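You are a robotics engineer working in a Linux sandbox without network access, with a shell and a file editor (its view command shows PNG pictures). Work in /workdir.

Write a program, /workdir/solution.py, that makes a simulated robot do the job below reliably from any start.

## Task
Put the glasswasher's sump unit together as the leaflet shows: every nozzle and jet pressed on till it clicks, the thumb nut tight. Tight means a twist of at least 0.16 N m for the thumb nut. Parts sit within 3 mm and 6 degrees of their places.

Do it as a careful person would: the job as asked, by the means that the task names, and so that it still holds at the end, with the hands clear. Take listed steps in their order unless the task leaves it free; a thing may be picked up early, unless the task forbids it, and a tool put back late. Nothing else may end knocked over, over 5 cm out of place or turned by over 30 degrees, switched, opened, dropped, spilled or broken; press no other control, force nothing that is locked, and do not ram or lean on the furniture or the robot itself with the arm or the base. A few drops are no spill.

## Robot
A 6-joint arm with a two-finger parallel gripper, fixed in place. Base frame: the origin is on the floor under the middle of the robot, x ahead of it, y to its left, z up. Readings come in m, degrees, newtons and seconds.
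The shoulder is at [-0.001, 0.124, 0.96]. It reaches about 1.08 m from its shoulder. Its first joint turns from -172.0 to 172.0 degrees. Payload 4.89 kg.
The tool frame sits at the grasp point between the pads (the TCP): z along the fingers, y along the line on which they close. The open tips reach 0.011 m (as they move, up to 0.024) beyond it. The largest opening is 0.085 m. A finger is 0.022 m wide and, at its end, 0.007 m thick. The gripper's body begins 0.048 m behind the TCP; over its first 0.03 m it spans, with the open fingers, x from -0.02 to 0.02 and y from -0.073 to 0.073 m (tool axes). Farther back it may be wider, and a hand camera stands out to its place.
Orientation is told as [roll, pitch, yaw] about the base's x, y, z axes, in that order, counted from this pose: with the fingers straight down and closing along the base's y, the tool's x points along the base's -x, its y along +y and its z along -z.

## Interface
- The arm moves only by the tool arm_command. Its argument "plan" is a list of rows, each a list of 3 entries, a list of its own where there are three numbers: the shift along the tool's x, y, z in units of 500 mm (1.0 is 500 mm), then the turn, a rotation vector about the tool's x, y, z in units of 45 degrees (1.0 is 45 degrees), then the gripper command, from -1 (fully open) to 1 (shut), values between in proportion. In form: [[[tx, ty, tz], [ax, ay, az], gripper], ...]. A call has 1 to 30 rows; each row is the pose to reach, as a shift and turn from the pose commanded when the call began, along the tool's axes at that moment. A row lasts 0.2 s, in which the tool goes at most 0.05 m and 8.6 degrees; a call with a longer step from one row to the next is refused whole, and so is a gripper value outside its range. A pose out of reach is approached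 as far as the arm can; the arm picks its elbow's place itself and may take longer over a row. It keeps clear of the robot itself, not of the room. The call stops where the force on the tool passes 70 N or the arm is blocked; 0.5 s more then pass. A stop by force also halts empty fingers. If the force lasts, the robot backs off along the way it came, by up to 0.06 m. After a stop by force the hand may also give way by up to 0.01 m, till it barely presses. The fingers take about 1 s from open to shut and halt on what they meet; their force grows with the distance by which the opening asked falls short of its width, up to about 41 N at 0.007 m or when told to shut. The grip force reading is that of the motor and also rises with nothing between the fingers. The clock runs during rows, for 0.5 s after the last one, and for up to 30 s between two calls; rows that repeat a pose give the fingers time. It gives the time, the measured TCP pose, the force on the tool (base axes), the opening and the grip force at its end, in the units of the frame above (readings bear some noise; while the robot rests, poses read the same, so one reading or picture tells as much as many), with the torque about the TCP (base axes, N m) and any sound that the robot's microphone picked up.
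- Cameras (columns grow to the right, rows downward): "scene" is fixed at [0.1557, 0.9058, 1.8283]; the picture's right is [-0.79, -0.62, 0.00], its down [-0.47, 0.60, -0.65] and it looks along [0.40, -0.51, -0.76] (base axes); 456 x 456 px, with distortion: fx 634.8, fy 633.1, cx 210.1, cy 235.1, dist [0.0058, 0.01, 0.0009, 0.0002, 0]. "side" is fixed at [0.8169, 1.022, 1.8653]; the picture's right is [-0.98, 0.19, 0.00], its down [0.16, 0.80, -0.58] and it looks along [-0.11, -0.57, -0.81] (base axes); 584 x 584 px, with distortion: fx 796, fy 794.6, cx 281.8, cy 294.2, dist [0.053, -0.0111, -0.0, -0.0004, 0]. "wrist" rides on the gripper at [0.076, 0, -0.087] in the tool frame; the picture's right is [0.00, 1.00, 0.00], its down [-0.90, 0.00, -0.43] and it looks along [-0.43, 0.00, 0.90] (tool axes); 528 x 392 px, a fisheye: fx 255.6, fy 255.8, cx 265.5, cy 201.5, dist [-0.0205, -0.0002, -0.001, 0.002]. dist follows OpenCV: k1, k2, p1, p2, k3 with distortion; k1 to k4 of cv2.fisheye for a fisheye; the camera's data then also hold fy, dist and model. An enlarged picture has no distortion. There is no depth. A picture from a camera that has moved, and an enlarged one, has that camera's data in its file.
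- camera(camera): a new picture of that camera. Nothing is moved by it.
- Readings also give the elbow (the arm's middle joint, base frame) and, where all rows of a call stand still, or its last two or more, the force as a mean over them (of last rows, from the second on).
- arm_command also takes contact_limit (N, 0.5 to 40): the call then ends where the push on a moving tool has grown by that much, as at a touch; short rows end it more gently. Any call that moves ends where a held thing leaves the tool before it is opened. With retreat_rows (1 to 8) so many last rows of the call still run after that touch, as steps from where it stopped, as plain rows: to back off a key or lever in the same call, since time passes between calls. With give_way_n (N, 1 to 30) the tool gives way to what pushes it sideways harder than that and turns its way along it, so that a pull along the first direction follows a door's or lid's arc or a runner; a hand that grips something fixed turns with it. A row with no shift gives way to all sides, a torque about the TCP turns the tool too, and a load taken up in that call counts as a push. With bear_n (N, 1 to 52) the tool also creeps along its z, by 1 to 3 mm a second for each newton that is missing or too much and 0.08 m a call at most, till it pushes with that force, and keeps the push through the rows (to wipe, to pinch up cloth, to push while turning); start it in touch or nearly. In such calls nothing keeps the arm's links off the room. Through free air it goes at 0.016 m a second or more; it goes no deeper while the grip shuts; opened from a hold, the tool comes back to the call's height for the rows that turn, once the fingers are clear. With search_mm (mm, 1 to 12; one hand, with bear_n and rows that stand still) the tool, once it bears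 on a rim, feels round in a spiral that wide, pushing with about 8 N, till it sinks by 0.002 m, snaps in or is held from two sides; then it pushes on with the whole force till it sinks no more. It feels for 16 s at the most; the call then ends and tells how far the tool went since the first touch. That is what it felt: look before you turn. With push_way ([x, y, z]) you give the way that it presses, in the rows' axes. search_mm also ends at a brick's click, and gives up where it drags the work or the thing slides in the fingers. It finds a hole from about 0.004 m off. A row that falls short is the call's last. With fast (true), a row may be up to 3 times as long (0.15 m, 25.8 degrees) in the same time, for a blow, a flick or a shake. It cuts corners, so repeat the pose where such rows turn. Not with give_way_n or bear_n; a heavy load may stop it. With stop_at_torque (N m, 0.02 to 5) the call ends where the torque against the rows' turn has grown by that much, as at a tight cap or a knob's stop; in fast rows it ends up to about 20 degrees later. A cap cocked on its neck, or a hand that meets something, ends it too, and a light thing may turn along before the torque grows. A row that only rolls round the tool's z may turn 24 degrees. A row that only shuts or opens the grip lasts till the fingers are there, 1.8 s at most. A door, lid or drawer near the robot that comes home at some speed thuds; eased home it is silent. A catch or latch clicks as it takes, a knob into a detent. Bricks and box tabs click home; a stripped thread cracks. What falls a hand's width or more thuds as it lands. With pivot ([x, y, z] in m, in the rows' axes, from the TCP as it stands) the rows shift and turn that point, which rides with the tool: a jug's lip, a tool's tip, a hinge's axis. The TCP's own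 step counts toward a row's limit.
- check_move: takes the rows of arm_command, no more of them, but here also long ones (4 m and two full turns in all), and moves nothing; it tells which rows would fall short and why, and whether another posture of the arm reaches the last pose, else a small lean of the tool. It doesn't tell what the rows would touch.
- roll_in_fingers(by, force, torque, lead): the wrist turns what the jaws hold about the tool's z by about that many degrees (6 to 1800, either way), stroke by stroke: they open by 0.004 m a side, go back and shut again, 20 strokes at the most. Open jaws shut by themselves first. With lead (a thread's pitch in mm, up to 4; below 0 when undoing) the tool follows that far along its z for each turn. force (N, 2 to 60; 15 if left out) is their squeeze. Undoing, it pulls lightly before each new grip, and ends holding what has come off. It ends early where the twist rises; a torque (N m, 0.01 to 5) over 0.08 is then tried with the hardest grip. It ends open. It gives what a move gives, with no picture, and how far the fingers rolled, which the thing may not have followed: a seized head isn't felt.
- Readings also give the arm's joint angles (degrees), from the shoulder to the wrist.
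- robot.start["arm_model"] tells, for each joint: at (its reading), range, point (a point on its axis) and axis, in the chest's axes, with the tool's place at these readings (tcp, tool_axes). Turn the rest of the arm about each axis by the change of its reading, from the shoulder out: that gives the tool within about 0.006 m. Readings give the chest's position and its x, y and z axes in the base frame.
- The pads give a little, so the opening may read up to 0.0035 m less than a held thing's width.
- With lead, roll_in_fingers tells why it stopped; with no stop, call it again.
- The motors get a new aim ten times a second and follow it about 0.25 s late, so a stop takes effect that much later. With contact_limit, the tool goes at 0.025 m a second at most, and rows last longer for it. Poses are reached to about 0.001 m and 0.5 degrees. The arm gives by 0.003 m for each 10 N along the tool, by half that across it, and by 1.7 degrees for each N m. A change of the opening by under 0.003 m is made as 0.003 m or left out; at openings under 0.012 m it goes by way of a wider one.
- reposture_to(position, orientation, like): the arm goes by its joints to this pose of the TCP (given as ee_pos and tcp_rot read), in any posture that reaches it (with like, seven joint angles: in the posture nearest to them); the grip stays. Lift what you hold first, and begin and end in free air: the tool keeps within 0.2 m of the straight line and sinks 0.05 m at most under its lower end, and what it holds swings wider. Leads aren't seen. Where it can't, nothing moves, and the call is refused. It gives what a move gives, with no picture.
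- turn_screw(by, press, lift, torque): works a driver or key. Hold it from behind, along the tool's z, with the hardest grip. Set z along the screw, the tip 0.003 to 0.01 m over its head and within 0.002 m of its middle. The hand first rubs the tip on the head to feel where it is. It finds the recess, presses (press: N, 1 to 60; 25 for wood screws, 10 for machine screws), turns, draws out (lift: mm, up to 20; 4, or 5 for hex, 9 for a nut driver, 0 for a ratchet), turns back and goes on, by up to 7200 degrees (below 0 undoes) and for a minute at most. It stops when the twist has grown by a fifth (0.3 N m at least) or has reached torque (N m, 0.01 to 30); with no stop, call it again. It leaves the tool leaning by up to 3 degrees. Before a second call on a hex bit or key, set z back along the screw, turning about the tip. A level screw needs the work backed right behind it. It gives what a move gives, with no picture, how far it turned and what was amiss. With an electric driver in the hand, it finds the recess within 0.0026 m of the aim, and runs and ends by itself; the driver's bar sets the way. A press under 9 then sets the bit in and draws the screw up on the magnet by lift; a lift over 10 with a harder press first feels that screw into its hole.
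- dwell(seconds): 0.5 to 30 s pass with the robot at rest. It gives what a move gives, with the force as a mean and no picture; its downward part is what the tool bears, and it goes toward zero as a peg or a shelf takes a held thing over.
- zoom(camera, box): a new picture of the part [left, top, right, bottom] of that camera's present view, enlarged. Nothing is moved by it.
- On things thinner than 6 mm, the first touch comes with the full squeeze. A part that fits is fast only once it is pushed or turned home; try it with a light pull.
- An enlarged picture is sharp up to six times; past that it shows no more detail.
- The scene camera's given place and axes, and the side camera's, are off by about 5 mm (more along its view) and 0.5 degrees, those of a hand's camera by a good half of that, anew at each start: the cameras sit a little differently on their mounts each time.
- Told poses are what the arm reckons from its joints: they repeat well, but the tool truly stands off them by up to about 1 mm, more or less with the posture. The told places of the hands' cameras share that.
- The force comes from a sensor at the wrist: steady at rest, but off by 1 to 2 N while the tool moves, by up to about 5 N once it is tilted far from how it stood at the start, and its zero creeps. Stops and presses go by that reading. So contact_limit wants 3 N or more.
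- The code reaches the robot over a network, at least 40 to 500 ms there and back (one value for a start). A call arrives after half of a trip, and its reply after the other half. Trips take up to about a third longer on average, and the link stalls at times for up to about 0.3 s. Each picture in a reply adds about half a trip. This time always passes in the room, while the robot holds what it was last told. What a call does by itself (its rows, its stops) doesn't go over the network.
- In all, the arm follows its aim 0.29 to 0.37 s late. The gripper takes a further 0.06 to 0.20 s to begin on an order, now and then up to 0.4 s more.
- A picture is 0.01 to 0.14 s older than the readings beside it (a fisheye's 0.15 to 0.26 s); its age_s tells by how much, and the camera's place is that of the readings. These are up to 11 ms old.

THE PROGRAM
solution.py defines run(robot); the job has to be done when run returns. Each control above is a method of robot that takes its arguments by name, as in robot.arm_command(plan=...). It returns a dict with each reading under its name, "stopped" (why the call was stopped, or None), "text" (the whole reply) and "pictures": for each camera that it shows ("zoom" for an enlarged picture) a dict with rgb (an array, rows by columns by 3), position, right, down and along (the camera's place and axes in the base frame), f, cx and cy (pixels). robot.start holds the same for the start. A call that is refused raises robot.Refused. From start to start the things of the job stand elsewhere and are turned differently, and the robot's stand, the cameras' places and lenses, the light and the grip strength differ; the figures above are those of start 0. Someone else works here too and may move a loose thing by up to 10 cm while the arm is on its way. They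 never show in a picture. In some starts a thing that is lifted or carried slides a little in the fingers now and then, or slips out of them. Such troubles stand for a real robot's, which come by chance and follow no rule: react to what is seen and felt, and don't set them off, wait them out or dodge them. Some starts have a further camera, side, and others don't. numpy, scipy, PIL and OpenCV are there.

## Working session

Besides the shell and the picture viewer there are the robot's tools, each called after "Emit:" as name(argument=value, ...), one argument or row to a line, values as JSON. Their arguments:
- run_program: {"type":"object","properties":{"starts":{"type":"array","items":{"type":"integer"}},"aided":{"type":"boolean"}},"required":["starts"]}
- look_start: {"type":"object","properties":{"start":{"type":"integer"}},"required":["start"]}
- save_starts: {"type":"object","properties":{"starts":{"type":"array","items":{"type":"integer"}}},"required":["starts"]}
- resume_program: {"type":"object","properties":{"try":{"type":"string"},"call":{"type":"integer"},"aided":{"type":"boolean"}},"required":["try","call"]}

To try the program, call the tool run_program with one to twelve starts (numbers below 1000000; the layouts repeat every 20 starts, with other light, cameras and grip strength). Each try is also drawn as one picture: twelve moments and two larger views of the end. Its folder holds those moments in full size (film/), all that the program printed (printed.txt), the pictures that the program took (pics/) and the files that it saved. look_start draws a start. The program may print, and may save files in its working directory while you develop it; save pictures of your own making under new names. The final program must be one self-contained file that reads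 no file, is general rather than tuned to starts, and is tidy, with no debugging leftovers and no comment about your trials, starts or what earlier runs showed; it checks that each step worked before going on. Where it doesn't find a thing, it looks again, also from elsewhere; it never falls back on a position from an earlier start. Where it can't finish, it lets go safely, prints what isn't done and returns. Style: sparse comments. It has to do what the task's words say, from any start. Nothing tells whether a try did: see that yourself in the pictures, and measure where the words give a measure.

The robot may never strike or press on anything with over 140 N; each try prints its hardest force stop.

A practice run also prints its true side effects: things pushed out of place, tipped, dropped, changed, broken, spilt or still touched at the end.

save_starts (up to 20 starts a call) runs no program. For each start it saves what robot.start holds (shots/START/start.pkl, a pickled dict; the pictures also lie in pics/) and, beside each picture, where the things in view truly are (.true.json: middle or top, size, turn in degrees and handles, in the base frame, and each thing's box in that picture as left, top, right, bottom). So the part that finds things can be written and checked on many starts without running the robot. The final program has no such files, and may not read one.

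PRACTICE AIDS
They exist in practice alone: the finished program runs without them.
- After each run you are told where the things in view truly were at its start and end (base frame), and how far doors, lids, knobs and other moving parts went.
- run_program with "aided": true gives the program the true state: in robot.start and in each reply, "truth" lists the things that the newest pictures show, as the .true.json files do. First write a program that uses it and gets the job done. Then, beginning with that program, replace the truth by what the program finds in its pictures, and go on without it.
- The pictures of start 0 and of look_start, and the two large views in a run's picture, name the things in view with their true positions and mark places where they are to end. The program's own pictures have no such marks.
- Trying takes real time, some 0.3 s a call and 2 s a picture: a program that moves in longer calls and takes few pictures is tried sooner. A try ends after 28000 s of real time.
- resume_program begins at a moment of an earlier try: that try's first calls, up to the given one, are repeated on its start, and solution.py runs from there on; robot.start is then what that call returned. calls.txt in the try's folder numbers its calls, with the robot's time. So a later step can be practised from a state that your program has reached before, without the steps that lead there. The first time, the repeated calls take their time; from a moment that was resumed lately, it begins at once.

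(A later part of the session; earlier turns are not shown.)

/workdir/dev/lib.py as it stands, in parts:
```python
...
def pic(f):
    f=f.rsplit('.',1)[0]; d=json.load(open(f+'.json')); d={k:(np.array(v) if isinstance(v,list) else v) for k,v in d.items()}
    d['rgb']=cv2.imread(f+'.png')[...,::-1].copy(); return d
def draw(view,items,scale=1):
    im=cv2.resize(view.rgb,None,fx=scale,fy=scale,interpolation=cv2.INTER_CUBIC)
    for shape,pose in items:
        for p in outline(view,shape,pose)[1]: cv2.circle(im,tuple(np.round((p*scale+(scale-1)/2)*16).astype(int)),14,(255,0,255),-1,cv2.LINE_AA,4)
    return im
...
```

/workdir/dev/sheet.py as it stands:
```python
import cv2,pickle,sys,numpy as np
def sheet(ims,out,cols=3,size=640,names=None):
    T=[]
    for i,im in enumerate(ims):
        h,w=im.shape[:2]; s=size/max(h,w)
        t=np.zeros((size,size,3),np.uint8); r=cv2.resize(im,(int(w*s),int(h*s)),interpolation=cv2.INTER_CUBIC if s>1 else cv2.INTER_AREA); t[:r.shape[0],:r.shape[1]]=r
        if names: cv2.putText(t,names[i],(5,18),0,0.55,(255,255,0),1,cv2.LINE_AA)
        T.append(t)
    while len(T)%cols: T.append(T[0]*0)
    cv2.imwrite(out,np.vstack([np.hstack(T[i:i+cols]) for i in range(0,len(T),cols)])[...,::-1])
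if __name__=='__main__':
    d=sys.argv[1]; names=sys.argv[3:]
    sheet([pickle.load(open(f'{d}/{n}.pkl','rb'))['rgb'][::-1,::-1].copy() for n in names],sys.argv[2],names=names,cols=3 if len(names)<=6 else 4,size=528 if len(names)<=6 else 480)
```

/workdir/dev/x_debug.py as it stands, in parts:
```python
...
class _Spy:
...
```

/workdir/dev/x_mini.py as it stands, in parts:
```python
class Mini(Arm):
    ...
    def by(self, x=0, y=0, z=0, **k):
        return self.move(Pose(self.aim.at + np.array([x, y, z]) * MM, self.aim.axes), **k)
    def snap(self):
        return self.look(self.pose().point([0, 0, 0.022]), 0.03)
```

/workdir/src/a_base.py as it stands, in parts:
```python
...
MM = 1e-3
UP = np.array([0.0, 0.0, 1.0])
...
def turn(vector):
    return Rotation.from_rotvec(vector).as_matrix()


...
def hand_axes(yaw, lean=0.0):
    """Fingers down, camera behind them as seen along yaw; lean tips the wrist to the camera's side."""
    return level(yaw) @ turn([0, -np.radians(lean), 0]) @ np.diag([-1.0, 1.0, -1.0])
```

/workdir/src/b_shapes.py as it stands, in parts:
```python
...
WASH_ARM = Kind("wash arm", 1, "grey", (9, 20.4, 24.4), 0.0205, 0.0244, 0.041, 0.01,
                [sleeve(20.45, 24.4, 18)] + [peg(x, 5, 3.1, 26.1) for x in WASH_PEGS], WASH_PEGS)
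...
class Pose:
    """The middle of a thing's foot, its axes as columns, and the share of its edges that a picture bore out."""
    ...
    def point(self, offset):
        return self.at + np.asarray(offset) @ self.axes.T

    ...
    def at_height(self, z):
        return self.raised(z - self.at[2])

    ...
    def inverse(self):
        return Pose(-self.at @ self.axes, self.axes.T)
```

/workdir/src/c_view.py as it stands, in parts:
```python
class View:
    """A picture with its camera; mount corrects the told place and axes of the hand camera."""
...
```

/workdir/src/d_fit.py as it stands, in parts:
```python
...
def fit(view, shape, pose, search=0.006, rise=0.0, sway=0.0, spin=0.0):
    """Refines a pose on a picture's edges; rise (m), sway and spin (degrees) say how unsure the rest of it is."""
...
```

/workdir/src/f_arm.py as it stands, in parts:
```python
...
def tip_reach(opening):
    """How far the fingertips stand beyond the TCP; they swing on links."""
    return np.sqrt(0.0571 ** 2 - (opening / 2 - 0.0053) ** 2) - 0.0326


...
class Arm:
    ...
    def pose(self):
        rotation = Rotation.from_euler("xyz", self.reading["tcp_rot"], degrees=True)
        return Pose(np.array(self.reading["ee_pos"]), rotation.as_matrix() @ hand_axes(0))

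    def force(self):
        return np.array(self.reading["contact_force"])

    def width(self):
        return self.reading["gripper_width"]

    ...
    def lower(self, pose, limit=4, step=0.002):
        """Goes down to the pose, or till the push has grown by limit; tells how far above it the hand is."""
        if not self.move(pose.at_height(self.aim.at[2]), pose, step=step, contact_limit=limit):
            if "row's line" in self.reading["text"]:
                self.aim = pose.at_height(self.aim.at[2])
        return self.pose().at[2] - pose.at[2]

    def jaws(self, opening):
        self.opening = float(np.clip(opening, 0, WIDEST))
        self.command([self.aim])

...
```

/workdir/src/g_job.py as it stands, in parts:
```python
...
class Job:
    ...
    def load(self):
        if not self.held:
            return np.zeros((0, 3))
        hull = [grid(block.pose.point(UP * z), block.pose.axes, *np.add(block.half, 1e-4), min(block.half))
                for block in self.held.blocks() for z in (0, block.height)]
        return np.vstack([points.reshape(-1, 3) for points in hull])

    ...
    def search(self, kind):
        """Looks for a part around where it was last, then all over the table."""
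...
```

```bash
cd /workdir && cat dev/x_debug.py dev/x_mini.py dev/x_e.py dev/lib.py dev/t_grasp.py dev/t_survey.py dev/build.sh dev/log.sh dev/z.sh dev/pics.py; ls runs | tail -50; df -h /workdir
```

```text
import pickle, re, time
_LOG = open("log.txt", "w")
def note(*a):
    out = []
    if len(a) == 3 and isinstance(a[1], Pose):
        r = Rotation.from_matrix(a[1].axes @ a[2].axes.T).as_rotvec(degrees=True)
        out = [a[0], f"q={a[1].quality:.2f} at={np.round(a[1].at*1000,1).tolist()} d={np.round((a[1].at-a[2].at)*1000,1).tolist()} r={np.round(r,1).tolist()}"]
    else:
        out = [f"{x*1000:.1f}" if isinstance(x, (float, np.floating)) else str(x) for x in a]
    print("#", *out, file=_LOG, flush=True)

class _Spy:
    def __init__(self, robot):
        self._r, self.start, self.Refused, self.n = robot, robot.start, robot.Refused, 0
    def __getattr__(self, name):
        def call(**k):
            r = getattr(self._r, name)(**k); self.n += 1
            arg = {a: (len(b) if a == "plan" else b) for a, b in k.items() if a not in ("camera", "box")}
            if "ee_pos" in r and name not in ("zoom", "camera"):
                extra = [l for l in r["text"].splitlines() if not re.match(r"(time_s|ee_pos|tcp_rot|contact_force|moment|gripper_width|grip_force|joint angles|elbow|chest)", l)]
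                print(self.n, name.replace("arm_command", "mv"), *[f"{a}={b}" for a, b in arg.items()], f"t={r['time_s']:.0f}", np.round(np.array(r["ee_pos"]) * 1000, 1).tolist(), np.round(r["tcp_rot"], 1).tolist(), "F", np.round(r["contact_force"], 1).tolist(), "M", np.round(r["moment"], 2).tolist(), f"w={r['gripper_width']*1000:.1f}", "|", " ".join(extra), file=_LOG, flush=True)
            else:
                print(self.n, name, file=_LOG, flush=True)
            return r
        return call

_run = run
_Job = Job
_jobs = []
class Job(_Job):
    def __init__(self, robot):
        super().__init__(robot); _jobs.append(self)
def run(robot):
    t = time.process_time()
    try:
        _run(_Spy(robot))
    finally:
        note("mount", _jobs[0].arm.mount.tolist(), "cpu", int(time.process_time() - t))


class Mini(Arm):
    def __init__(self, robot):
        self.robot = robot
        self.reading = robot.start
        self.aim = self.pose()
        self.opening, self.clicks = (0 if self.reading["grip_force"] > 10 else self.width()), 0
        self.mount = np.array(MOUNT)
        self.lens = View(robot.camera(camera="wrist")["pictures"]["wrist"])
        self.lens.eye = (self.lens.eye - self.aim.at) @ self.aim.axes
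        self.lens.axes = self.lens.axes @ self.aim.axes
    def by(self, x=0, y=0, z=0, **k):
        return self.move(Pose(self.aim.at + np.array([x, y, z]) * MM, self.aim.axes), **k)
    def snap(self):
        return self.look(self.pose().point([0, 0, 0.022]), 0.03)
MOUNT=[0.0013487072394326913, -0.0015069755183722275, 0.00046861686424129966, 0.0056367594594755694, -0.005136800718184727, 0.0009168003327366841]
def run(robot):
    arm=Mini(_Spy(robot))
    hub=np.array([0.7042,0.1367,0.8009]); st={"yaw":92.5}
    def chk(h):
        g=arm.pose()@h
        s=fit(arm.look(g.point(UP*0.008),0.024),NOZZLE.shape,g,0.005,rise=0.002,sway=8)
        return arm.pose().inverse()@s
    def peg():
        c=Pose(hub,level(st["yaw"]))
        s=fit(arm.look(c.point([0.115,0,0.026]),0.028),[WASH_ARM.shape[4]],c,0.018,rise=0.0003)
        p=s.point([0.115,0,0.026]); st["yaw"]=heading(p-hub); return p,s.quality
    held=chk(Pose(np.array([0,0,0.0263]),np.diag([-1.,1,-1])))
    def trial(spin,tl,dx,dy):
        nonlocal held
        c=Pose(hub,level(st["yaw"])); ax=hand_axes(st["yaw"]+spin)
        arm.move(Pose(c.point([0.115,0,0.075])+level(st["yaw"]+spin)[:,0]*0.03,ax))
        p,q=peg(); c=level(st["yaw"])
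        if q<0.6: return False
        foot=Pose(p+c@[dx*MM,dy*MM,0.003],c@turn([0,np.radians(tl),0])@level(spin))
        home=foot@held.inverse()
        arm.settle(home)
        out=[]
        for d in (6,12,18,24):
            arm.move(Pose(home.at-np.array([0.1*max(d-10,0),0,d])*MM,home.axes),step=0.002,rest=2)
            out.append((((arm.pose()@held).at-p)@c*1000).round(1).tolist()+[round(arm.force()[2])])
        note(spin,str(tl),str(dx),str(dy),"yaw %.1f r %.1f"%(st["yaw"],apart(p,hub)*1000),out[0][:2],out[1],out[2][2:],out[3], "excess %.1f"%(-out[3][2]-0.125*out[3][3]-7.3),arm.clicks)
        arm.move(home.raised(0.02),step=0.004,rest=0)
        return True
    T=[(-180,4.5,dx,dy) for dx,dy in [(0.8,0),(0,0),(1.6,0),(-0.8,0),(2.4,0),(0.8,0.7),(0.8,-0.7),(0.8,1.4),(0.8,-1.4),(1.6,0.7),(1.6,-0.7),(0,0.7),(0,-0.7),(3.2,0),(-1.6,0)]]
    T+=[(-180,t,dx,0) for t in (0,2,7,10) for dx in (-0.2,0.8,1.8)]
    for t in T:
        if not trial(*t): break
    note("held",chk(held),held)
import sys,pickle,glob,json,os; sys.path.insert(0,'/workdir/dev')
exec(''.join(open(f).read() for f in sorted(glob.glob('/workdir/src/*.py'))))
from truth import truth
from sheet import sheet
np.set_printoptions(suppress=True,linewidth=200,precision=4)
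def pic(f):
    f=f.rsplit('.',1)[0]; d=json.load(open(f+'.json')); d={k:(np.array(v) if isinstance(v,list) else v) for k,v in d.items()}
    d['rgb']=cv2.imread(f+'.png')[...,::-1].copy(); return d
def draw(view,items,scale=1):
    im=cv2.resize(view.rgb,None,fx=scale,fy=scale,interpolation=cv2.INTER_CUBIC)
    for shape,pose in items:
        for p in outline(view,shape,pose)[1]: cv2.circle(im,tuple(np.round((p*scale+(scale-1)/2)*16).astype(int)),14,(255,0,255),-1,cv2.LINE_AA,4)
    return im
SURVEYS=(0,21,22,23,25,27,28,33,34,35,37,39)
def survey(s):
    d=pickle.load(open(f'/workdir/runs/007_start{s}/survey.pkl','rb'))
    return [View(t,d['mount']) for t in d['tiles']],Pose(*d['place']),Pose(*d['plate'])
NOTES=[]
def note(*a): NOTES.append(a)
class R: pass
def offline_job(s):
    tiles,place,plate=survey(s); r=R(); r.start=pickle.load(open(f'/workdir/shots/{s%20}/start.pkl','rb')); job=Job(r); job.place=place
    job.room=Room(tiles,place,plate); f=f'/tmp/loose{s}.pkl'
    if not os.path.exists(f):
        L=strongest([p for i,v in enumerate(tiles) for p in spot(v,job.room,place.point([(-0.07,0.17)[i%2],(i//2-1)*0.35,0.0]),0.28)],lambda p:p.pose.at)
        pickle.dump([(KINDS.index(p.kind),p.pose.at,p.pose.axes) for p in L],open(f,'wb'))
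    job.loose=[Part(KINDS[k],Pose(a,x)) for k,a,x in pickle.load(open(f,'rb'))]
    return job
from lib import *
import time
for s in SURVEYS:
    job=offline_job(s); print('==',s,end=''); t0=time.time()
    for seat in LEAFLET:
        L=[p for p in job.loose if p.kind is seat.kind]
        if not L: continue
        p=min(L,key=lambda p:apart(p.pose.at,job.place.at))
        try: pose,o=job.grasp(p); tw=round(job.arm.twist(pose)); out=[round(float(x)*1000,1) if isinstance(x,float) else x for x in NOTES[-1][1:]]
        except Retry as e: out=['FAIL']; tw=None
        rim=min((abs(t.outside(p.pose.at)),t.outside(p.pose.at)) for t in job.room.trays)[1]
        if len(out)<3 or out[0] or abs(out[1][0])>1 or out[2]<3: print(f'  {p.kind.name.split()[-1]} {out} tw{tw} rim{rim*1000:.0f} wall{job.room.fences[0].distance(p.pose.at)*1000:.0f};',end='')
        job.loose.remove(p)
    print(round(time.time()-t0))
from lib import *
import collections,time
ims=[]
for s in SURVEYS:
    tiles,place,plate=survey(s); tr=truth(s%20); t0=time.time()
    room=Room(tiles,place,plate); t1=time.time()
    parts=[]
    for i,v in enumerate(tiles):
        parts+=spot(v,room,place.point([(-0.07,0.17)[i%2],(i//2-1)*0.35,0.0]),0.28)
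    parts=strongest(parts,lambda p:p.pose.at)
    print(s,round(t1-t0,1),round(time.time()-t1,1),[np.round(t.half,3) for t in room.trays],[round(float(f.pose.quality),2) for f in room.fences],' '.join(k.name.split()[-1]+':'+','.join(f'{p.score:.2f}' for p in parts if p.kind is k)+('!!!' if sum(p.kind is k for p in parts)!=k.count else '') for k in KINDS))
    P=grid(place.at,place.axes,0.4,0.65,0.002); M=np.zeros(P.shape,np.uint8)
    for i in (3,1,5,0,4,2):
        v=tiles[i]; m=v.shows(v.project(P)); M[m]=v.colours(P)[m]
    for b in room.fences+room.trays+[room.slab()]+[b for p in parts for b in p.blocks()]:
        M[np.abs(b.distance(P)-0.002)<0.0011]=(255,0,255)
    ims.append(M[::-1,::-1][:340])
cv2.imwrite('dev/a.png',np.vstack([np.hstack(ims[i:i+3]) for i in range(0,12,3)])[...,::-1])
#!/bin/bash
cd /workdir; cat src/*.py "$@" > solution.py; python3 -m py_compile solution.py
#!/bin/bash
# usage: log.sh dir from to
sed -n "$2,$3p" /workdir/runs/$1/log.txt | grep -v ' zoom$' | sed -e 's/joints allow a turn[^]]*]//' -e 's/mean force: [^]]*]//' -e 's/the force on the tool changed by as much as was asked; the commanded pose now lies on the row.s line, as far along as the tool got/TOUCH/' -e 's/, / /g' -e 's/ plan=/ /' -e 's/contact_limit/lim/' | cut -c1-${4:-260}
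#!/bin/bash
# short log: z, Fz
python3 - "$@" <<'P'
import sys,re
L=open(f'/workdir/runs/{sys.argv[1]}/log.txt').read().splitlines()
a,b=(int(sys.argv[2]),int(sys.argv[3])) if len(sys.argv)>3 else (1,len(L))
for l in L[a-1:b]:
    if l.startswith('#'): print('\n'+l[:150],end=' '); continue
    v=re.findall(r'\[([^]]*)\]',l)
    if len(v)<3: continue
    print(f"{l.split()[0]}:z{v[0].split(', ')[2]} F{v[2].split(', ')[2]}"+(' SNAP' if 'snap' in l else '')+(' T' if 'stopped' in l else ''),end='; ')
print()
P
import sys; sys.path.insert(0,'/workdir/dev')
import glob,cv2,re
from sheet import sheet
d=sys.argv[1]; calls=[int(l.split()[0]) for l in open(f'/workdir/runs/{d}/log.txt') if re.match(r'\d+ (zoom|camera)$',l)]
fs=[f for f in sorted(glob.glob(f'/workdir/runs/{d}/pics/*.png')) if not f.split('/')[-1].startswith('000')]
m=dict(zip(calls,fs)); want=[]
for a in sys.argv[2:]:
    want+=[c for c in calls if int(a.split('-')[0])<=c<=int(a.split('-')[-1])]
n=len(want)
sheet([cv2.imread(m[c])[::-1,::-1,::-1].copy() for c in want],'/workdir/dev/a.png',min(n,3 if n<=6 else 4 if n<=12 else 6),420 if n<=6 else 340 if n<=12 else 250,[str(c) for c in want])
002_start0
003_start0
004_start0
005_start0
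006_start0
006_start8
007_start0
007_start21
007_start22
007_start23
007_start25
007_start27
007_start28
007_start33
007_start34
007_start35
007_start37
007_start39
008_start21
009_start21
009_start22
009_start23
009_start25
010_start0
011_start21
011_start22
011_start23
011_start25
012_start21
013_start21
014_start21
015_start21
016_start21
017_start21
018_start21
019_start21
020_start21
021_start40
021_start42
021_start44
021_start46
021_start48
021_start49
022_start21
Filesystem      Size  Used Avail Use% Mounted on
/dev/vda        252G  2.3G   79G   3% /
```

View /workdir/start0/pics/000_side.png

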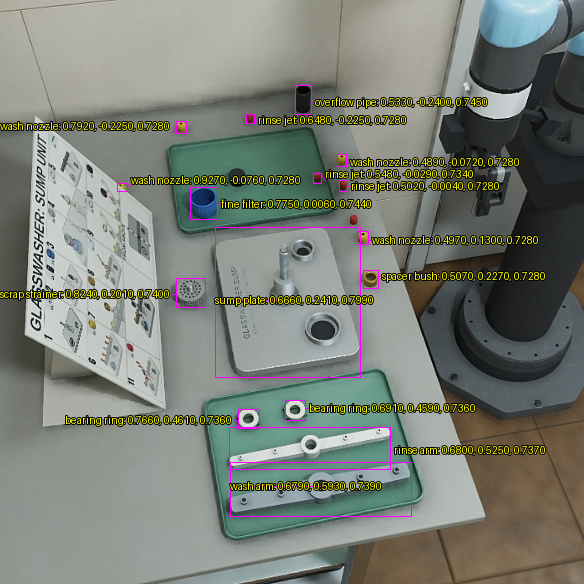

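```bash
cd /workdir && ls runs/021_start46 runs/021_start46/film; for s in 40 42 44 46 48 49; do echo == $s; grep -n "RETRY\|left the tool\|thud" runs/021_start$s/log.txt | cut -c1-200; done
```

```text
runs/021_start46:
calls.txt
film
film.png
log.txt
pics
printed.txt
solution.py

runs/021_start46/film:
00_0s.png
01_28s.png
02_66s.png
03_103s.png
04_137s.png
05_173s.png
06_218s.png
07_274s.png
08_343s.png
09_478s.png
10_677s.png
11_831s.png
== 40
187:# RETRY the wash arm didn't go on
387:# RETRY the wash nozzle fell off its peg
400:# RETRY the wash nozzle isn't where it was
416:# RETRY the wash nozzle isn't where it was
432:# RETRY the wash nozzle isn't where it was
448:# RETRY the wash nozzle isn't where it was
== 42
116:# RETRY the fine filter didn't go on
168:# RETRY the fine filter didn't go on
222:# RETRY the fine filter didn't go on
276:# RETRY the fine filter didn't go on
330:# RETRY the fine filter didn't go on
== 44
64:# RETRY the fine filter isn't where it was
320:240 mv plan=3 t=462 [439.9, 368.5, 793.2] [0.1, -0.1, 0.0] F [0.2, -0.3, 0.0] M [0.06, 0.05, 0.01] w=0.0 | joints allow a turn about the tool's z of: [140.0, -200.0] stopped in row 3: the held thi
321:# RETRY the hand was held up on its way
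324:# RETRY the spacer bush slipped out
334:# RETRY the spacer bush isn't where it was
== 46
194:147 mv plan=18 t=246 [479.6, 99.0, 882.6] [-0.3, 0.3, 14.3] F [-0.3, -0.3, 0.2] M [0.02, -0.03, 0.01] w=0.0 | joints allow a turn about the tool's z of: [190.0, -150.0] heard: thud stopped in row 
195:# RETRY the hand was held up on its way
198:# RETRY the wash nozzle slipped out
337:# RETRY there is no room to take the spacer bush
344:# RETRY the spacer bush isn't where it was
347:# RETRY there is no room to take the spacer bush
464:# RETRY the fingers met something
473:# RETRY the fingers met something
570:# RETRY there is no room to take the rinse jet
576:# RETRY there is no room to take the rinse jet
582:# RETRY there is no room to take the rinse jet
588:# RETRY there is no room to take the rinse jet
594:# RETRY there is no room to take the rinse jet
== 48
== 49
168:# RETRY the fingers didn't get the wash nozzle
302:# RETRY the fingers didn't get the wash nozzle
314:234 mv plan=1 t=374 [542.8, -159.3, 765.8] [0.3, -0.1, -30.0] F [-0.5, -0.5, 0.6] M [0.09, -0.06, 0.02] w=0.0 | mean force: [-0.82, 0.4, 4.3] joints allow a turn about the tool's z of: [170.0, -17
316:# RETRY the fingers didn't get the wash nozzle
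330:# RETRY the fingers didn't get the wash nozzle
344:# RETRY the fingers didn't get the wash nozzle
358:# RETRY the fingers didn't get the wash nozzle
```

```bash
cd /workdir && dev/log.sh 021_start46 454 475 200; dev/log.sh 021_start49 155 170 200; cat dev/truth.py; python3 -c "
import json;d=json.load(open('shots/6/pics/000_scene.true.json'))
for t in (d if isinstance(d,list) else d['things']): print(t)" | cut -c1-220 | head -30
```

```text
# done q=0.35 at=[621.4 151.0 865.5] d=[0.2 0.1 -0.0] r=[-0.0 -0.0 0.0]
# ---- rinse jet
# grasp 0 [3.0 0.0 26.0] 3.0
338 mv 27 t=693 [484.5 -155.2 796.4] [0.0 -0.2 -180.0] F [-0.4 -0.2 0.7] M [0.03 -0.04 0.01] w=28.8 | 
# seen q=0.70 at=[488.1 -154.5 725.6] d=[0.3 0.8 0.0] r=[0.0 0.0 0.0]
340 mv 5 t=695 [485.1 -155.3 772.9] [0.0 -0.2 -180.0] F [-0.6 0.1 0.3] M [0.0 -0.08 0.01] w=28.8 | 
341 mv 2 t=696 [484.5 -154.6 772.1] [0.0 -0.1 -180.0] F [-0.6 -0.1 0.8] M [0.02 -0.06 0.02] w=28.8 | 
342 mv 8 lim=4 t=698 [485.4 -154.3 758.7] [0.0 -0.2 -180.0] F [-0.3 0.2 2.1] M [0.01 0.03 -0.01] w=28.8 |  stopped in row 7: TOUCH
# RETRY the fingers met something
343 mv 3 t=700 [485.6 -154.1 778.1] [0.0 -0.1 -180.0] F [0.0 0.3 0.0] M [-0.04 0.01 -0.01] w=28.8 | 
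# ---- rinse jet
# grasp 0 [3.0 0.0 26.0] 3.3
344 mv 4 t=701 [484.2 -213.5 796.0] [-0.1 -0.2 -180.0] F [-0.2 0.0 0.5] M [0.0 -0.01 0.01] w=28.8 | 
# seen q=0.72 at=[487.3 -212.7 725.6] d=[0.0 0.8 0.0] r=[-0.0 0.0 -0.0]
346 mv 5 t=703 [484.2 -212.7 772.1] [0.0 -0.1 -180.0] F [-0.7 0.5 0.8] M [-0.06 -0.1 0.01] w=28.8 | 
347 mv 8 lim=4 t=705 [484.5 -212.9 758.7] [0.0 -0.2 -180.0] F [-0.4 0.2 1.4] M [-0.03 0.02 -0.01] w=28.8 |  stopped in row 7: TOUCH
# RETRY the fingers met something
348 mv 3 t=707 [484.1 -212.8 777.9] [0.0 -0.1 -180.0] F [-0.9 0.3 -0.2] M [-0.04 -0.12 -0.01] w=28.8 | 
# ---- rinse jet
# done q=0.58 at=[663.5 44.5 801.0] d=[-0.3 0.2 -0.1] r=[0.0 0.0 0.0]
# ---- wash nozzle
# grasp 0 [0.0 0.0 35.0] 2.0
120 mv 14 t=205 [541.1 -156.2 805.9] [0.0 -0.1 -30.1] F [0.1 0.0 1.0] M [0.01 0.02 -0.01] w=33.3 | 
# seen q=0.45 at=[542.1 -156.1 726.2] d=[0.3 0.5 0.1] r=[0.0 -0.0 -0.0]
122 mv 4 t=206 [541.2 -155.4 781.7] [0.1 -0.2 -30.1] F [-0.2 -0.3 0.3] M [0.05 -0.02 0.03] w=33.3 | 
123 mv 2 t=207 [541.4 -156.6 781.7] [0.1 -0.2 -30.1] F [-0.1 -0.1 0.5] M [0.01 -0.01 -0.01] w=33.3 | 
124 mv 2 t=208 [542.4 -155.9 781.5] [0.1 -0.1 -30.1] F [-0.2 -0.3 0.0] M [0.05 -0.01 -0.01] w=33.3 | 
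125 mv 8 lim=4 t=211 [542.5 -156.2 761.3] [0.1 -0.1 -30.1] F [0.1 -0.5 0.7] M [0.09 0.02 0.01] w=33.3 | 
126 mv 1 t=212 [542.9 -156.4 765.7] [-0.2 0.2 -30.1] F [-1.8 -1.4 10.3] M [0.04 -0.02 0.0] w=0.0 |  
127 mv 1 t=214 [542.9 -156.4 765.8] [-0.2 0.1 -30.1] F [-0.4 -0.3 0.1] M [0.04 -0.04 0.01] w=33.9 |  
# RETRY the fingers didn't get the wash nozzle
128 mv 3 t=216 [542.0 -155.4 781.8] [-0.2 0.2 -30.1] F [0.4 -0.3 0.2] M [0.04 0.06 -0.02] w=33.9 | 
# ---- wash nozzle
import json,glob,numpy as np
def truth(s):
    out=[]
    for f in sorted(glob.glob(f'/workdir/shots/{s}/pics/*.true.json')):
        for t in json.load(open(f))['things']:
            if not any(o['name']==t['name'] and np.allclose(o['centre'],t['centre'],atol=0.004) for o in out): out.append(t)
    return out
if __name__=='__main__':
    import collections
    D=collections.defaultdict(list)
    for s in range(20):
        for t in truth(s): D[t['name']].append((s,t))
    for n,L in D.items():
        print('==',n,len(L), set(tuple(t['size']) for s,t in L), set(k for s,t in L for k in t))
        if 'jet' in n or 'nozzle' in n:
            for s in range(20):
                print(s,[t['centre'] for q,t in L if q==s])
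        else:
            print('; '.join(f"{s}:{t['centre']} {t['yaw']:.0f}" for s,t in L))
{'name': 'sump plate', 'centre': [0.621, 0.151, 0.799], 'size': [0.28, 0.21, 0.158], 'yaw': -90.0, 'tilt': 0, 'foot_top_z': [0.72, 0.878], 'box': [139, 156, 300, 300]}
{'name': 'fine filter', 'centre': [0.725, -0.094, 0.744], 'size': [0.05, 0.05, 0.036], 'yaw': -90.0, 'tilt': 0, 'foot_top_z': [0.726, 0.762], 'box': [220, 107, 243, 135]}
{'name': 'scrap strainer', 'centre': [0.862, -0.217, 0.74], 'size': [0.05, 0.05, 0.04], 'yaw': -150.0, 'tilt': 0, 'foot_top_z': [0.72, 0.76], 'box': [192, 63, 213, 84]}
{'name': 'overflow pipe', 'centre': [0.719, -0.232, 0.751], 'size': [0.032, 0.032, 0.05], 'yaw': -90.0, 'tilt': 0, 'foot_top_z': [0.726, 0.776], 'box': [254, 70, 269, 96]}
{'name': 'bearing ring', 'centre': [0.712, 0.358, 0.736], 'size': [0.032, 0.032, 0.005], 'yaw': -90.0, 'tilt': 0, 'foot_top_z': [0.734, 0.739], 'box': [112, 276, 131, 292]}
{'name': 'wash arm', 'centre': [0.627, 0.492, 0.739], 'size': [0.27, 0.041, 0.026], 'yaw': 180.0, 'tilt': 0, 'foot_top_z': [0.726, 0.752], 'box': [46, 327, 198, 419]}
{'name': 'spacer bush', 'centre': [0.786, 0.293, 0.728], 'size': [0.026, 0.026, 0.016], 'yaw': -17.0, 'tilt': 0, 'foot_top_z': [0.72, 0.736], 'box': [100, 236, 115, 252]}
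{'name': 'rinse arm', 'centre': [0.627, 0.424, 0.737], 'size': [0.25, 0.031, 0.022], 'yaw': 180.0, 'tilt': 0, 'foot_top_z': [0.726, 0.748], 'box': [78, 301, 212, 375]}
{'name': 'bearing ring', 'centre': [0.637, 0.358, 0.736], 'size': [0.032, 0.032, 0.005], 'yaw': -90.0, 'tilt': 0, 'foot_top_z': [0.734, 0.739], 'box': [149, 293, 168, 311]}
{'name': 'wash nozzle', 'centre': [0.587, -0.081, 0.734], 'size': [0.02, 0.02, 0.016], 'yaw': -90.0, 'tilt': 0, 'foot_top_z': [0.726, 0.742], 'box': [283, 145, 293, 156]}
{'name': 'wash nozzle', 'centre': [0.44, 0.103, 0.728], 'size': [0.02, 0.02, 0.016], 'yaw': -95.0, 'tilt': 0, 'foot_top_z': [0.72, 0.736], 'box': [316, 235, 328, 248]}
{'name': 'wash nozzle', 'centre': [0.75, -0.314, 0.728], 'size': [0.02, 0.02, 0.016], 'yaw': 11.0, 'tilt': 0, 'foot_top_z': [0.72, 0.736], 'box': [259, 63, 268, 71]}
{'name': 'wash nozzle', 'centre': [0.433, 0.054, 0.728], 'size': [0.02, 0.02, 0.016], 'yaw': -163.0, 'tilt': 0, 'foot_top_z': [0.72, 0.736], 'box': [329, 219, 340, 231]}
{'name': 'rinse jet', 'centre': [0.49, -0.308, 0.728], 'size': [0.015, 0.015, 0.016], 'yaw': -54.0, 'tilt': 0, 'foot_top_z': [0.72, 0.736], 'box': [363, 99, 371, 107]}
{'name': 'rinse jet', 'centre': [0.487, -0.212, 0.734], 'size': [0.015, 0.015, 0.016], 'yaw': -15.0, 'tilt': 0, 'foot_top_z': [0.726, 0.742], 'box': [351, 122, 359, 132]}
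{'name': 'rinse jet', 'centre': [0.488, -0.154, 0.734], 'size': [0.015, 0.015, 0.016], 'yaw': -164.0, 'tilt': 0, 'foot_top_z': [0.726, 0.742], 'box': [342, 139, 349, 148]}
```

```bash
cd /workdir && python3 dev/pics.py 021_start46 339 345 && cp dev/a.png dev/b.png && python3 dev/pics.py 021_start49 121 && python3 -c "
import cv2,numpy as np
a=cv2.imread('dev/a.png');b=cv2.imread('dev/b.png');cv2.imwrite('dev/a.png',np.hstack([b,a]))"
```

```text
(no output)
```

View /workdir/dev/a.png

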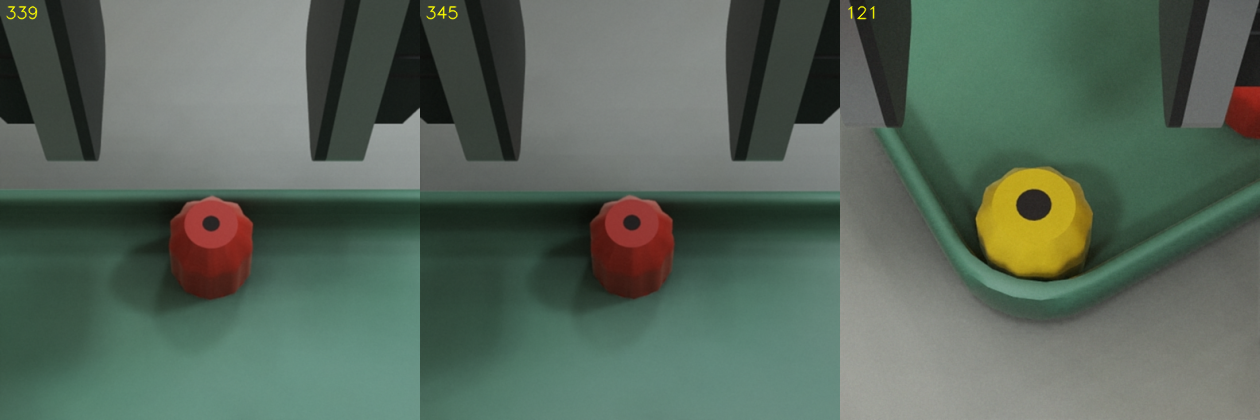

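```bash
cd /workdir && for s in 40 44 46 48 49; do grep -A14 -- "---- wash arm\|---- rinse arm" runs/021_start$s/log.txt | grep -B1 "# seen\|# held" | grep -v '^--' | tr '\n' ' ' | cut -c1-900; echo; done; dev/z.sh 021_start40 135 205 | tr '\n' ' ' | cut -c1-1800; echo; dev/z.sh 021_start42 62 90 | tr '\n' ' '
```

```text
100 zoom # seen q=0.81 at=[678.8, 593.0, 725.7] d=[0.3, -0.1, -0.1] r=[0.0, -0.0, -0.2] 106 zoom # held q=0.53 at=[3.2, -0.0, 34.6] d=[3.1, -0.0, 1.8] r=[-0.2, 1.0, -0.6] 

107 zoom # seen q=0.78 at=[570.9, 496.9, 726.1] d=[-0.3, -0.8, -0.0] r=[0.0, -0.0, 0.2] 113 zoom # held q=0.53 at=[0.7, 0.2, 34.9] d=[0.5, 0.2, 2.3] r=[-0.6, -0.4, -1.5] 266 zoom # seen q=0.77 at=[570.0, 429.1, 726.4] d=[-0.4, -0.1, 0.3] r=[-0.0, -0.0, 0.1] 272 zoom # held q=0.70 at=[0.2, 0.2, 28.1] d=[0.2, 0.2, -0.0] r=[0.1, -0.1, -0.0] 

102 zoom # seen q=0.74 at=[627.1, 491.6, 725.3] d=[0.4, -0.2, -0.2] r=[0.0, -0.0, -0.2] 109 zoom # held q=0.69 at=[-1.2, 0.1, 33.2] d=[-1.0, 0.1, 0.8] r=[-0.4, -0.8, -0.1] 279 zoom # seen q=0.73 at=[627.3, 423.7, 725.5] d=[0.3, -0.0, -0.1] r=[0.0, 0.0, -0.2] 288 zoom # held q=0.69 at=[-0.4, -0.5, 27.9] d=[-0.2, -0.5, 0.5] r=[0.5, -0.1, -0.2] 

111 zoom # seen q=0.80 at=[924.4, -158.5, 726.1] d=[0.4, 0.0, -0.0] r=[-0.0, -0.0, -0.1] 117 zoom # held q=0.68 at=[-1.2, -0.2, 33.4] d=[-0.8, -0.2, 0.7] r=[-0.1, -0.8, 0.0] 253 zoom # seen q=0.77 at=[876.9, -206.8, 726.2] d=[0.5, 0.2, 0.1] r=[-0.0, -0.0, -0.2] 260 zoom # held q=0.69 at=[0.2, 0.0, 27.6] d=[0.1, 0.0, 0.0] r=[-0.0, -0.3, 0.0] 

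105 zoom # seen q=0.76 at=[684.8, 397.5, 726.3] d=[0.4, -0.3, 0.1] r=[-0.0, -0.0, -0.2] 111 zoom # held q=0.72 at=[0.1, 0.2, 33.0] d=[-0.1, 0.2, 0.2] r=[-0.5, -0.8, -0.0] 

103:z758.5 F0.2; 104:z797.6 F-1.7; 105:z940.3 F-1.0;  # held q=0.53 at=[3.2, -0.0, 34.6] d=[3.1, -0.0, 1.8] r=[-0.2, 1.0, -0.6]  # seat q=0.93 at=[665.9, 240.6, 719.8] d=[-0.1, 0.1, -0.0] r=[0.0, 0.0, 0.0] 108:z932.0 F-0.7; 109:z916.2 F-0.2; 110:z904.0 F0.9 T;  # left 68.6 111:z906.7 F-0.9; 112:z904.0 F0.8 T;  # left 68.6 113:z906.3 F-1.1; 114:z903.8 F-1.1 T;  # left 68.4 115:z906.6 F-1.9; 116:z902.1 F-0.4 T;  # left 66.7 117:z905.8 F-0.9; 118:z902.4 F-0.4 T;  # left 67.0 119:z905.6 F-1.3; 120:z902.2 F-0.8 T;  # left 66.8 121:z905.4 F-1.0; 122:z893.5 F-1.4 T;  # left 58.1 123:z896.4 F-2.2; 124:z896.8 F-1.3 T;  # left 61.4 125:z899.3 F-3.0; 126:z896.9 F-2.2 T;  # left 61.5 127:z901.0 F-0.9; 128:z900.0 F-2.0 T;  # left 64.6 129:z903.8 F-1.3; 130:z900.5 F-0.7 T;  # left 65.1 131:z903.7 F-0.8; 132:z891.7 F0.5 T;  # left 56.3 133:z894.5 F-1.1; 134:z895.5 F-1.8 T;  # left 60.1 135:z897.8 F-2.7; 136:z896.1 F-1.2 T;  # left 60.7 137:z899.4 F-1.9; 138:z928.4 F-1.4;  # RETRY the wash arm didn't go on 139:z948.1 F-1.2; 140:z943.6 F-1.3;  # held q=0.38 at=[-1.7, -0.9, 36.8] d=[-4.9, -0.9, 2.2] r=[1.9, -1.6, -0.3]  # seat q=0.88 at=[666.0, 240.4, 719.8] d=[-0.0, -0.0, 0.0] r=[0.0, 0.0, 0.0] 143:z935.8 F-0.9; 144:z919.7 F-0.7; 145:z915.0 F-1.1 T;  # left 77.4 146:z917.9 F-1.1; 147:z905.0 F0.8 T;  # left 67.4 148:z907.5 F-1.1; 149:z904.2 F-1.0 T;  # left 66.6 150:z907.2 F-1.1; 151:z904.6 F1.0 T;  

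51:z764.4 F0.8; 52:z764.5 F1.2; 53:z804.5 F0.0; 54:z824.9 F0.0;  # held q=0.77 at=[-0.4, -0.1, 38.2] d=[-0.3, -0.1, -0.3] r=[-0.1, -0.1, -0.0]  # seat q=0.77 at=[568.5, 34.4, 720.2] d=[0.6, 0.4, 0.2] r=[0.0, 0.0, 0.0] 57:z814.2 F0.3; 58:z798.4 F0.6; 59:z798.3 F0.5; 60:z785.0 F-0.4 T;  # left 4.8 61:z788.0 F-1.8; 62:z785.6 F0.6 T;  # left 5.4 63:z787.9 F-1.7; 64:z785.0 F-0.8 T;  # left 4.8 65:z788.3 F-2.1; 66:z785.4 F-0.2 T;  # left 5.2 67:z787.8 F-2.3; 68:z785.3 F-0.4 T;  # left 5.1 69:z787.9 F-2.0; 70:z787.9 F-0.8 T;  # left 7.7 71:z791.4 F0.1;  
```

```bash
cd /workdir && cat >> dev/lib.py <<'E'
import re
class Run:
    def __init__(s,d):
        s.d=d; s.L=open(f'/workdir/runs/{d}/log.txt').read().splitlines()
        calls=[int(l.split()[0]) for l in s.L if re.match(r'\d+ (zoom|camera)$',l)]
        s.files=dict(zip(calls,[f for f in sorted(glob.glob(f'/workdir/runs/{d}/pics/*.png')) if not f.split('/')[-1].startswith('000')]))
        m=[l for l in s.L if l.startswith('# mount')]
        s.mount=np.array(eval(re.search(r'\[.*\]',m[0])[0])) if m else np.zeros(6)
    def view(s,c): return View(pic(s.files[c]),s.mount)
    def hand(s,c):
        best=None
        for l in s.L:
            if l[0]!='#' and int(l.split()[0])<=c and ' F [' in l: best=l
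        v=re.findall(r'\[[^]]*\]',best[best.index(' t='):])
        return Pose(np.array(eval(v[0]))/1000,Rotation.from_euler('xyz',eval(v[1]),degrees=True).as_matrix()@hand_axes(0))
    def notes(s,tag,step=None):
        cur=None;c=0
        for l in s.L:
            if l.startswith('# ----'): cur=l[7:]
            elif l[0]!='#': c=int(l.split()[0])
            elif l.startswith('# '+tag) and step in (None,cur):
                v=[np.array(eval(x)) for x in re.findall(r'\[[^]]*\]',l)]
                yield c,cur,v,l
E
cat > dev/t.py <<'E'
from lib import *
ims=[]
for d in (40,44,48):
    r=Run(f'021_start{d}')
    c,_,v,l=next(r.notes('held','wash arm')); view=r.view(c); h=r.hand(c)
    g=h@Pose((v[0]-v[1])/1000,np.diag([-1.,1,-1]))
    s=fit(view,WASH_ARM.shape,g,0.005,rise=0.003,sway=5,spin=3); s2=fit(view,WASH_ARM.shape,g,0,rise=0.0003,sway=.5,spin=1)
    print(d,s.quality,s2.quality,(h.inverse()@s).at*1000,(h.inverse()@s2).at*1000,view.rgb.shape)
    ims.append(draw(view,[(WASH_ARM.shape,g)])[::-1,::-1].copy())
sheet(ims,'dev/a.png',3,520,['40','44','48'])
E
python3 dev/t.py
```

```text
40 0.5308647 0.29663 [ 3.1907 -0.2191 34.6079] [ 0.8087 -0.2615 32.8172] (528, 528, 3)
44 0.51766014 0.33434865 [ 0.9144  0.3538 34.7178] [ 1.9957  0.0159 32.6361] (528, 528, 3)
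48 0.7007146 0.6939033 [-1.1663 -0.2355 33.3948] [-0.507  -0.2258 32.8065] (528, 528, 3)
```

View /workdir/dev/a.png

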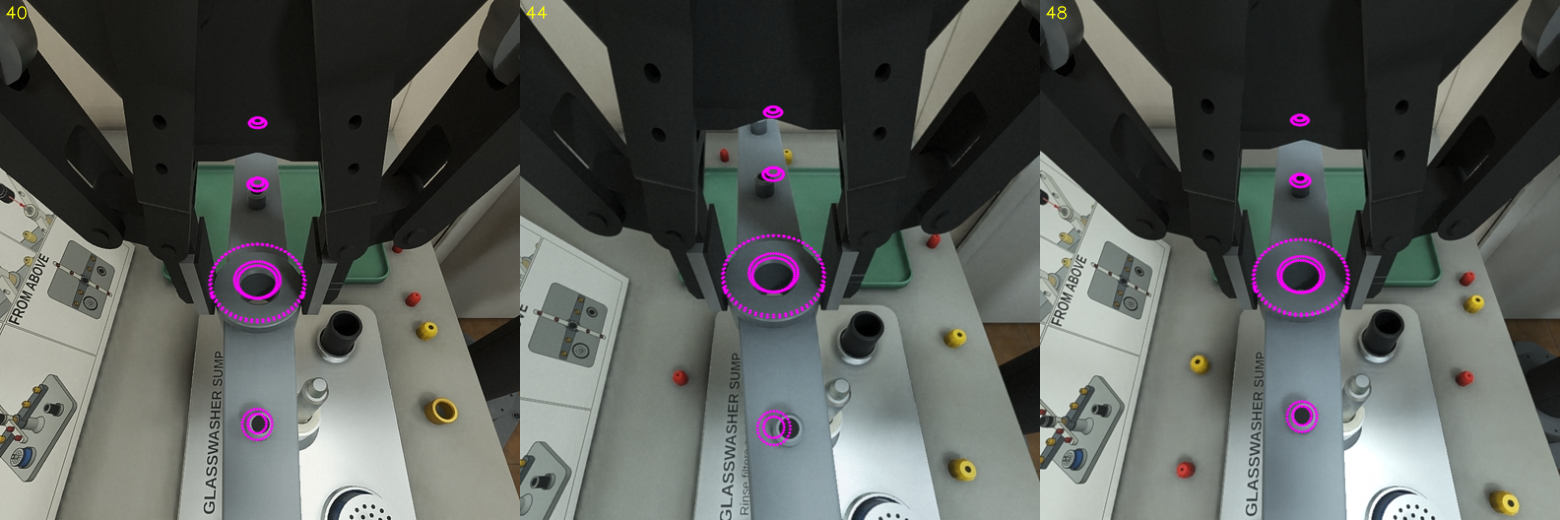

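```bash
cd /workdir && cat > dev/t.py <<'E'
from lib import *
for d in (40,42,44,46,48,49):
    r=Run(f'021_start{d}'); print('==',d)
    for c,cur,v,l in r.notes('held'):
        q=float(re.search(r'q=(\S+)',l)[1])
        if np.abs(v[1]).max()>0.9 or np.abs(v[2]).max()>2 or q<0.5: print('  ',c,cur,q,v[1],v[2])
    print(len(list(r.notes('held'))))
E
python3 dev/t.py
```

```text
== 40
   57 fine filter 0.45 [-1.  0. -0.] [ 0.1 -0.6  0. ]
   106 wash arm 0.53 [ 3.1 -0.   1.8] [-0.2  1.  -0.6]
   141 wash arm 0.38 [-4.9 -0.9  2.2] [ 1.9 -1.6 -0.3]
   281 wash nozzle 0.54 [-0.6  0.1 -2.1] [-0.7  0.2 -0. ]
12
== 42
6
== 44
   39 overflow pipe 0.41 [-0.  -0.1  0.1] [-0.1  0.8  0. ]
   113 wash arm 0.53 [0.5 0.2 2.3] [-0.6 -0.4 -1.5]
21
== 46
   109 wash arm 0.69 [-1.   0.1  0.8] [-0.4 -0.8 -0.1]
   175 wash nozzle 0.5 [-2.2 -0.4 -1.8] [ 0.6 -0.2  0. ]
19
== 48
   39 overflow pipe 0.51 [-0.  -0.5 -1. ] [ 0.1  0.6 -0. ]
   350 rinse jet 0.69 [ 0.7  0.2 -1. ] [-0.2 -0.2  0.1]
21
== 49
   39 overflow pipe 0.56 [ 0.5 -0.5 -1.4] [-0.1  0.   0. ]
   57 fine filter 0.8 [ 0.1 -0.4 -1.1] [0.2 0.  0. ]
   157 wash nozzle 0.68 [ 1.3 -0.3 -0.7] [ 0.1 -0.   0. ]
   193 wash nozzle 0.7 [ 0.  -0.2 -1.1] [ 0.1  0.1 -0. ]
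   205 wash nozzle 0.76 [ 0.1 -0.2 -1.1] [0.1 0.  0. ]
10
```

```bash
cd /workdir && cat > dev/t.py <<'E'
from lib import *
import time
ims=[]
for d,k in ((40,0),(40,1),(40,2),(44,0)):
    r=Run(f'021_start{d}')
    N=list(r.notes('held','wash arm')); c=N[k][0]; v=N[0][2]; view=r.view(c); h=r.hand(c)
    g0=Pose((v[0]-v[1])/1000,np.diag([-1.,1,-1])); out=[]; t0=time.time()
    for pitch in range(-12,13,3):
        for yaw in range(-9,10,3):
            g=h@g0@Pose(np.zeros(3),turn(np.radians([0,pitch,yaw])))
            out.append(fit(view,WASH_ARM.shape,g,0.005,rise=0.003,sway=4,spin=3))
    out.sort(key=lambda p:-p.quality)
    print(d,k,round(time.time()-t0,1))
    for s in out[:4]:
        p=h.inverse()@s; print('  ',round(s.quality,2),((p.point(UP*.012)-g0.point(UP*.012))*1000).round(1),Rotation.from_matrix(p.axes@g0.axes.T).as_rotvec(degrees=True).round(1))
    ims.append(draw(view,[(WASH_ARM.shape,out[0])],2)[100:900,328:728][::-1,::-1].copy())
cv2.imwrite('dev/a.png',np.hstack(ims)[...,::-1])
E
python3 dev/t.py
```

```text
40 0 6.0
   0.58 [ 3.9 -0.1  1.6] [-0.1  8.  -0.5]
   0.54 [ 2.9 -0.1  1.8] [-0.4  0.9 -0.6]
   0.53 [ 3.  -0.1  1.7] [-0.2  1.  -0.5]
   0.52 [ 3.8 -0.1  1.3] [-0.3  5.  -0.7]
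40 1 5.1
   0.76 [2.  0.2 3.9] [-0.8  9.9 -0.6]
   0.66 [ 1.9 -0.1  4.3] [ 0.6 10.4  6.3]
   0.65 [ 2.7 -1.4  2.8] [ 1.5 10.3 -1.7]
   0.65 [ 2.3 -0.1  3.8] [ 0.8 10.7  8.4]Traceback (most recent call last):
  File "/workdir/dev/t.py", line 6, in <module>
    N=list(r.notes('held','wash arm')); c=N[k][0]; v=N[0][2]; view=r.view(c); h=r.hand(c)
                                          ~^^^
IndexError: list index out of range
```

View /workdir/dev/a.png

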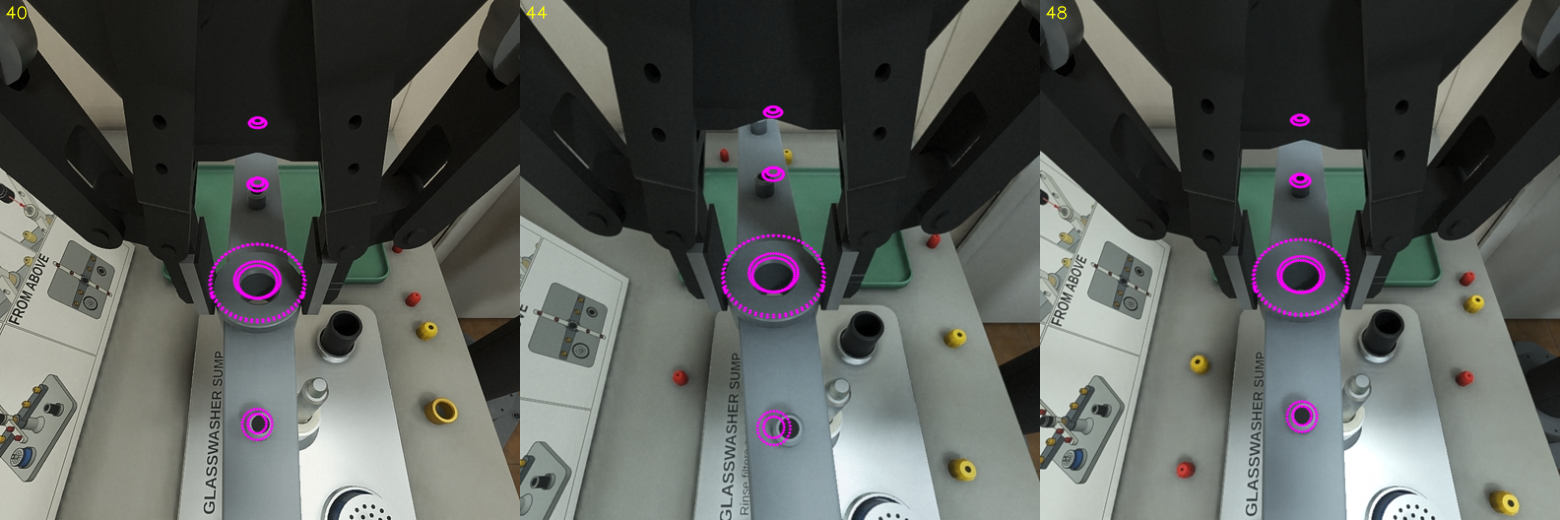

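```bash
cd /workdir && cat > dev/x_e.py <<'E'
MOUNT=[0]*6
def run(robot):
    arm=Mini(_Spy(robot))
    w=0.0195 if arm.width()>0.031 else 0.0145
    start=arm.aim
    for h in (10.6,10.0,9.4,8.6):
        arm.jaws(w+0.006)
        goal=start.at_height(0.726+h*MM+tip_reach(w))
        left=arm.lower(goal,3,0.002)
        z0=arm.pose().at[2]
        arm.jaws(0); w0=arm.width(); f=arm.force()[2]
        arm.by(z=4,rest=6)
        print(h,"tips %.1f"%((z0-tip_reach(w)-0.726)*1000),"w %.1f F %.1f -> w %.1f"%(w0*1000,f,arm.width()*1000))
        arm.snap()
        arm.by(z=-4,step=0.002); arm.jaws(w+0.006); arm.by(z=8)
E
dev/build.sh dev/x_debug.py dev/x_mini.py dev/x_e.py; grep -n "^12[3-6] \|^ *12[3-6]" runs/021_start49/calls.txt | cut -c1-100
```

```text
123:123 207.4 s arm_command
124:124 208.5 s arm_command
125:125 210.8 s arm_command
126:126 212.3 s arm_command
```

Emit:
resume_program(
  try="021_start49",
  call=124,
)

```text
start 49: the program ran to its end; ended at 251 s after 33 calls; force stops 0; side effects: none; picture: runs/023_start49/film.png
truly, at the start (base frame, m): sump plate middle [0.664, 0.045, 0.799], turned -90.0 degrees; fine filter middle [0.775, -0.194, 0.744], turned -90.0 degrees; scrap strainer middle [0.753, -0.424, 0.74], turned 83.0 degrees; overflow pipe middle [0.955, -0.311, 0.745], turned 18.0 degrees; bearing ring middle [0.759, 0.258, 0.736], turned -95.0 degrees; wash arm middle [0.685, 0.398, 0.739], turned 175.0 degrees; spacer bush middle [0.511, 0.092, 0.728], turned -160.0 degrees; rinse arm middle [0.679, 0.33, 0.737], turned 175.0 degrees; bearing ring middle [0.684, 0.264, 0.736], turned -95.0 degrees; wash nozzle middle [0.491, -0.308, 0.728], turned 23.0 degrees; wash nozzle middle [0.542, -0.156, 0.734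], turned 45.0 degrees; wash nozzle middle [0.568, -0.401, 0.728], turned -168.0 degrees; wash nozzle middle [0.624, -0.436, 0.728], turned 36.0 degrees; rinse jet middle [0.492, -0.09, 0.728], turned 68.0 degrees; rinse jet middle [0.522, -0.011, 0.728], turned 103.0 degrees; rinse jet middle [0.546, -0.208, 0.734], turned -71.0 degrees
truly, at the end (base frame, m): sump plate middle [0.664, 0.045, 0.799], turned -90.0 degrees; fine filter middle [0.614, 0.129, 0.76], turned -79.0 degrees; scrap strainer middle [0.614, 0.129, 0.774], turned 123.0 degrees; overflow pipe middle [0.614, -0.041, 0.767], turned 27.0 degrees; bearing ring middle [0.759, 0.258, 0.736], turned -95.0 degrees; wash arm middle [0.663, 0.045, 0.813], turned 90.0 degrees; spacer bush middle [0.511, 0.092, 0.728], turned -160.0 degrees; rinse arm middle [0.679, 0.33, 0.737], turned 175.0 degrees; bearing ring middle [0.664, 0.045, 0.797], turned -116.0 degrees; wash nozzle middle [0.491, -0.308, 0.728], turned 23.0 degrees; wash nozzle middle [0.542, -0.156, 0.734], turned 49.0 degrees; wash nozzle middle [0.568, -0.401, 0.728], turned -168.0 degrees; wash nozzle middle [0.624, -0.436, 0.728], turned 36.0 degrees; rinse jet middle [0.492, -0.09, 0.728], turned 68.0 degrees; rinse jet middle [0.522, -0.011, 0.728], turned 103.0 degrees; rinse jet middle [0.546, -0.208, 0.734], turned -70.0 degrees
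10.6 tips 10.7 w 0.0 F 13.2 -> w 0.0
10.0 tips 10.0 w 19.2 F 0.8 -> w 19.2
9.4 tips 9.6 w 19.5 F 0.6 -> w 19.5
8.6 tips 8.6 w 19.5 F 1.3 -> w 19.5
```

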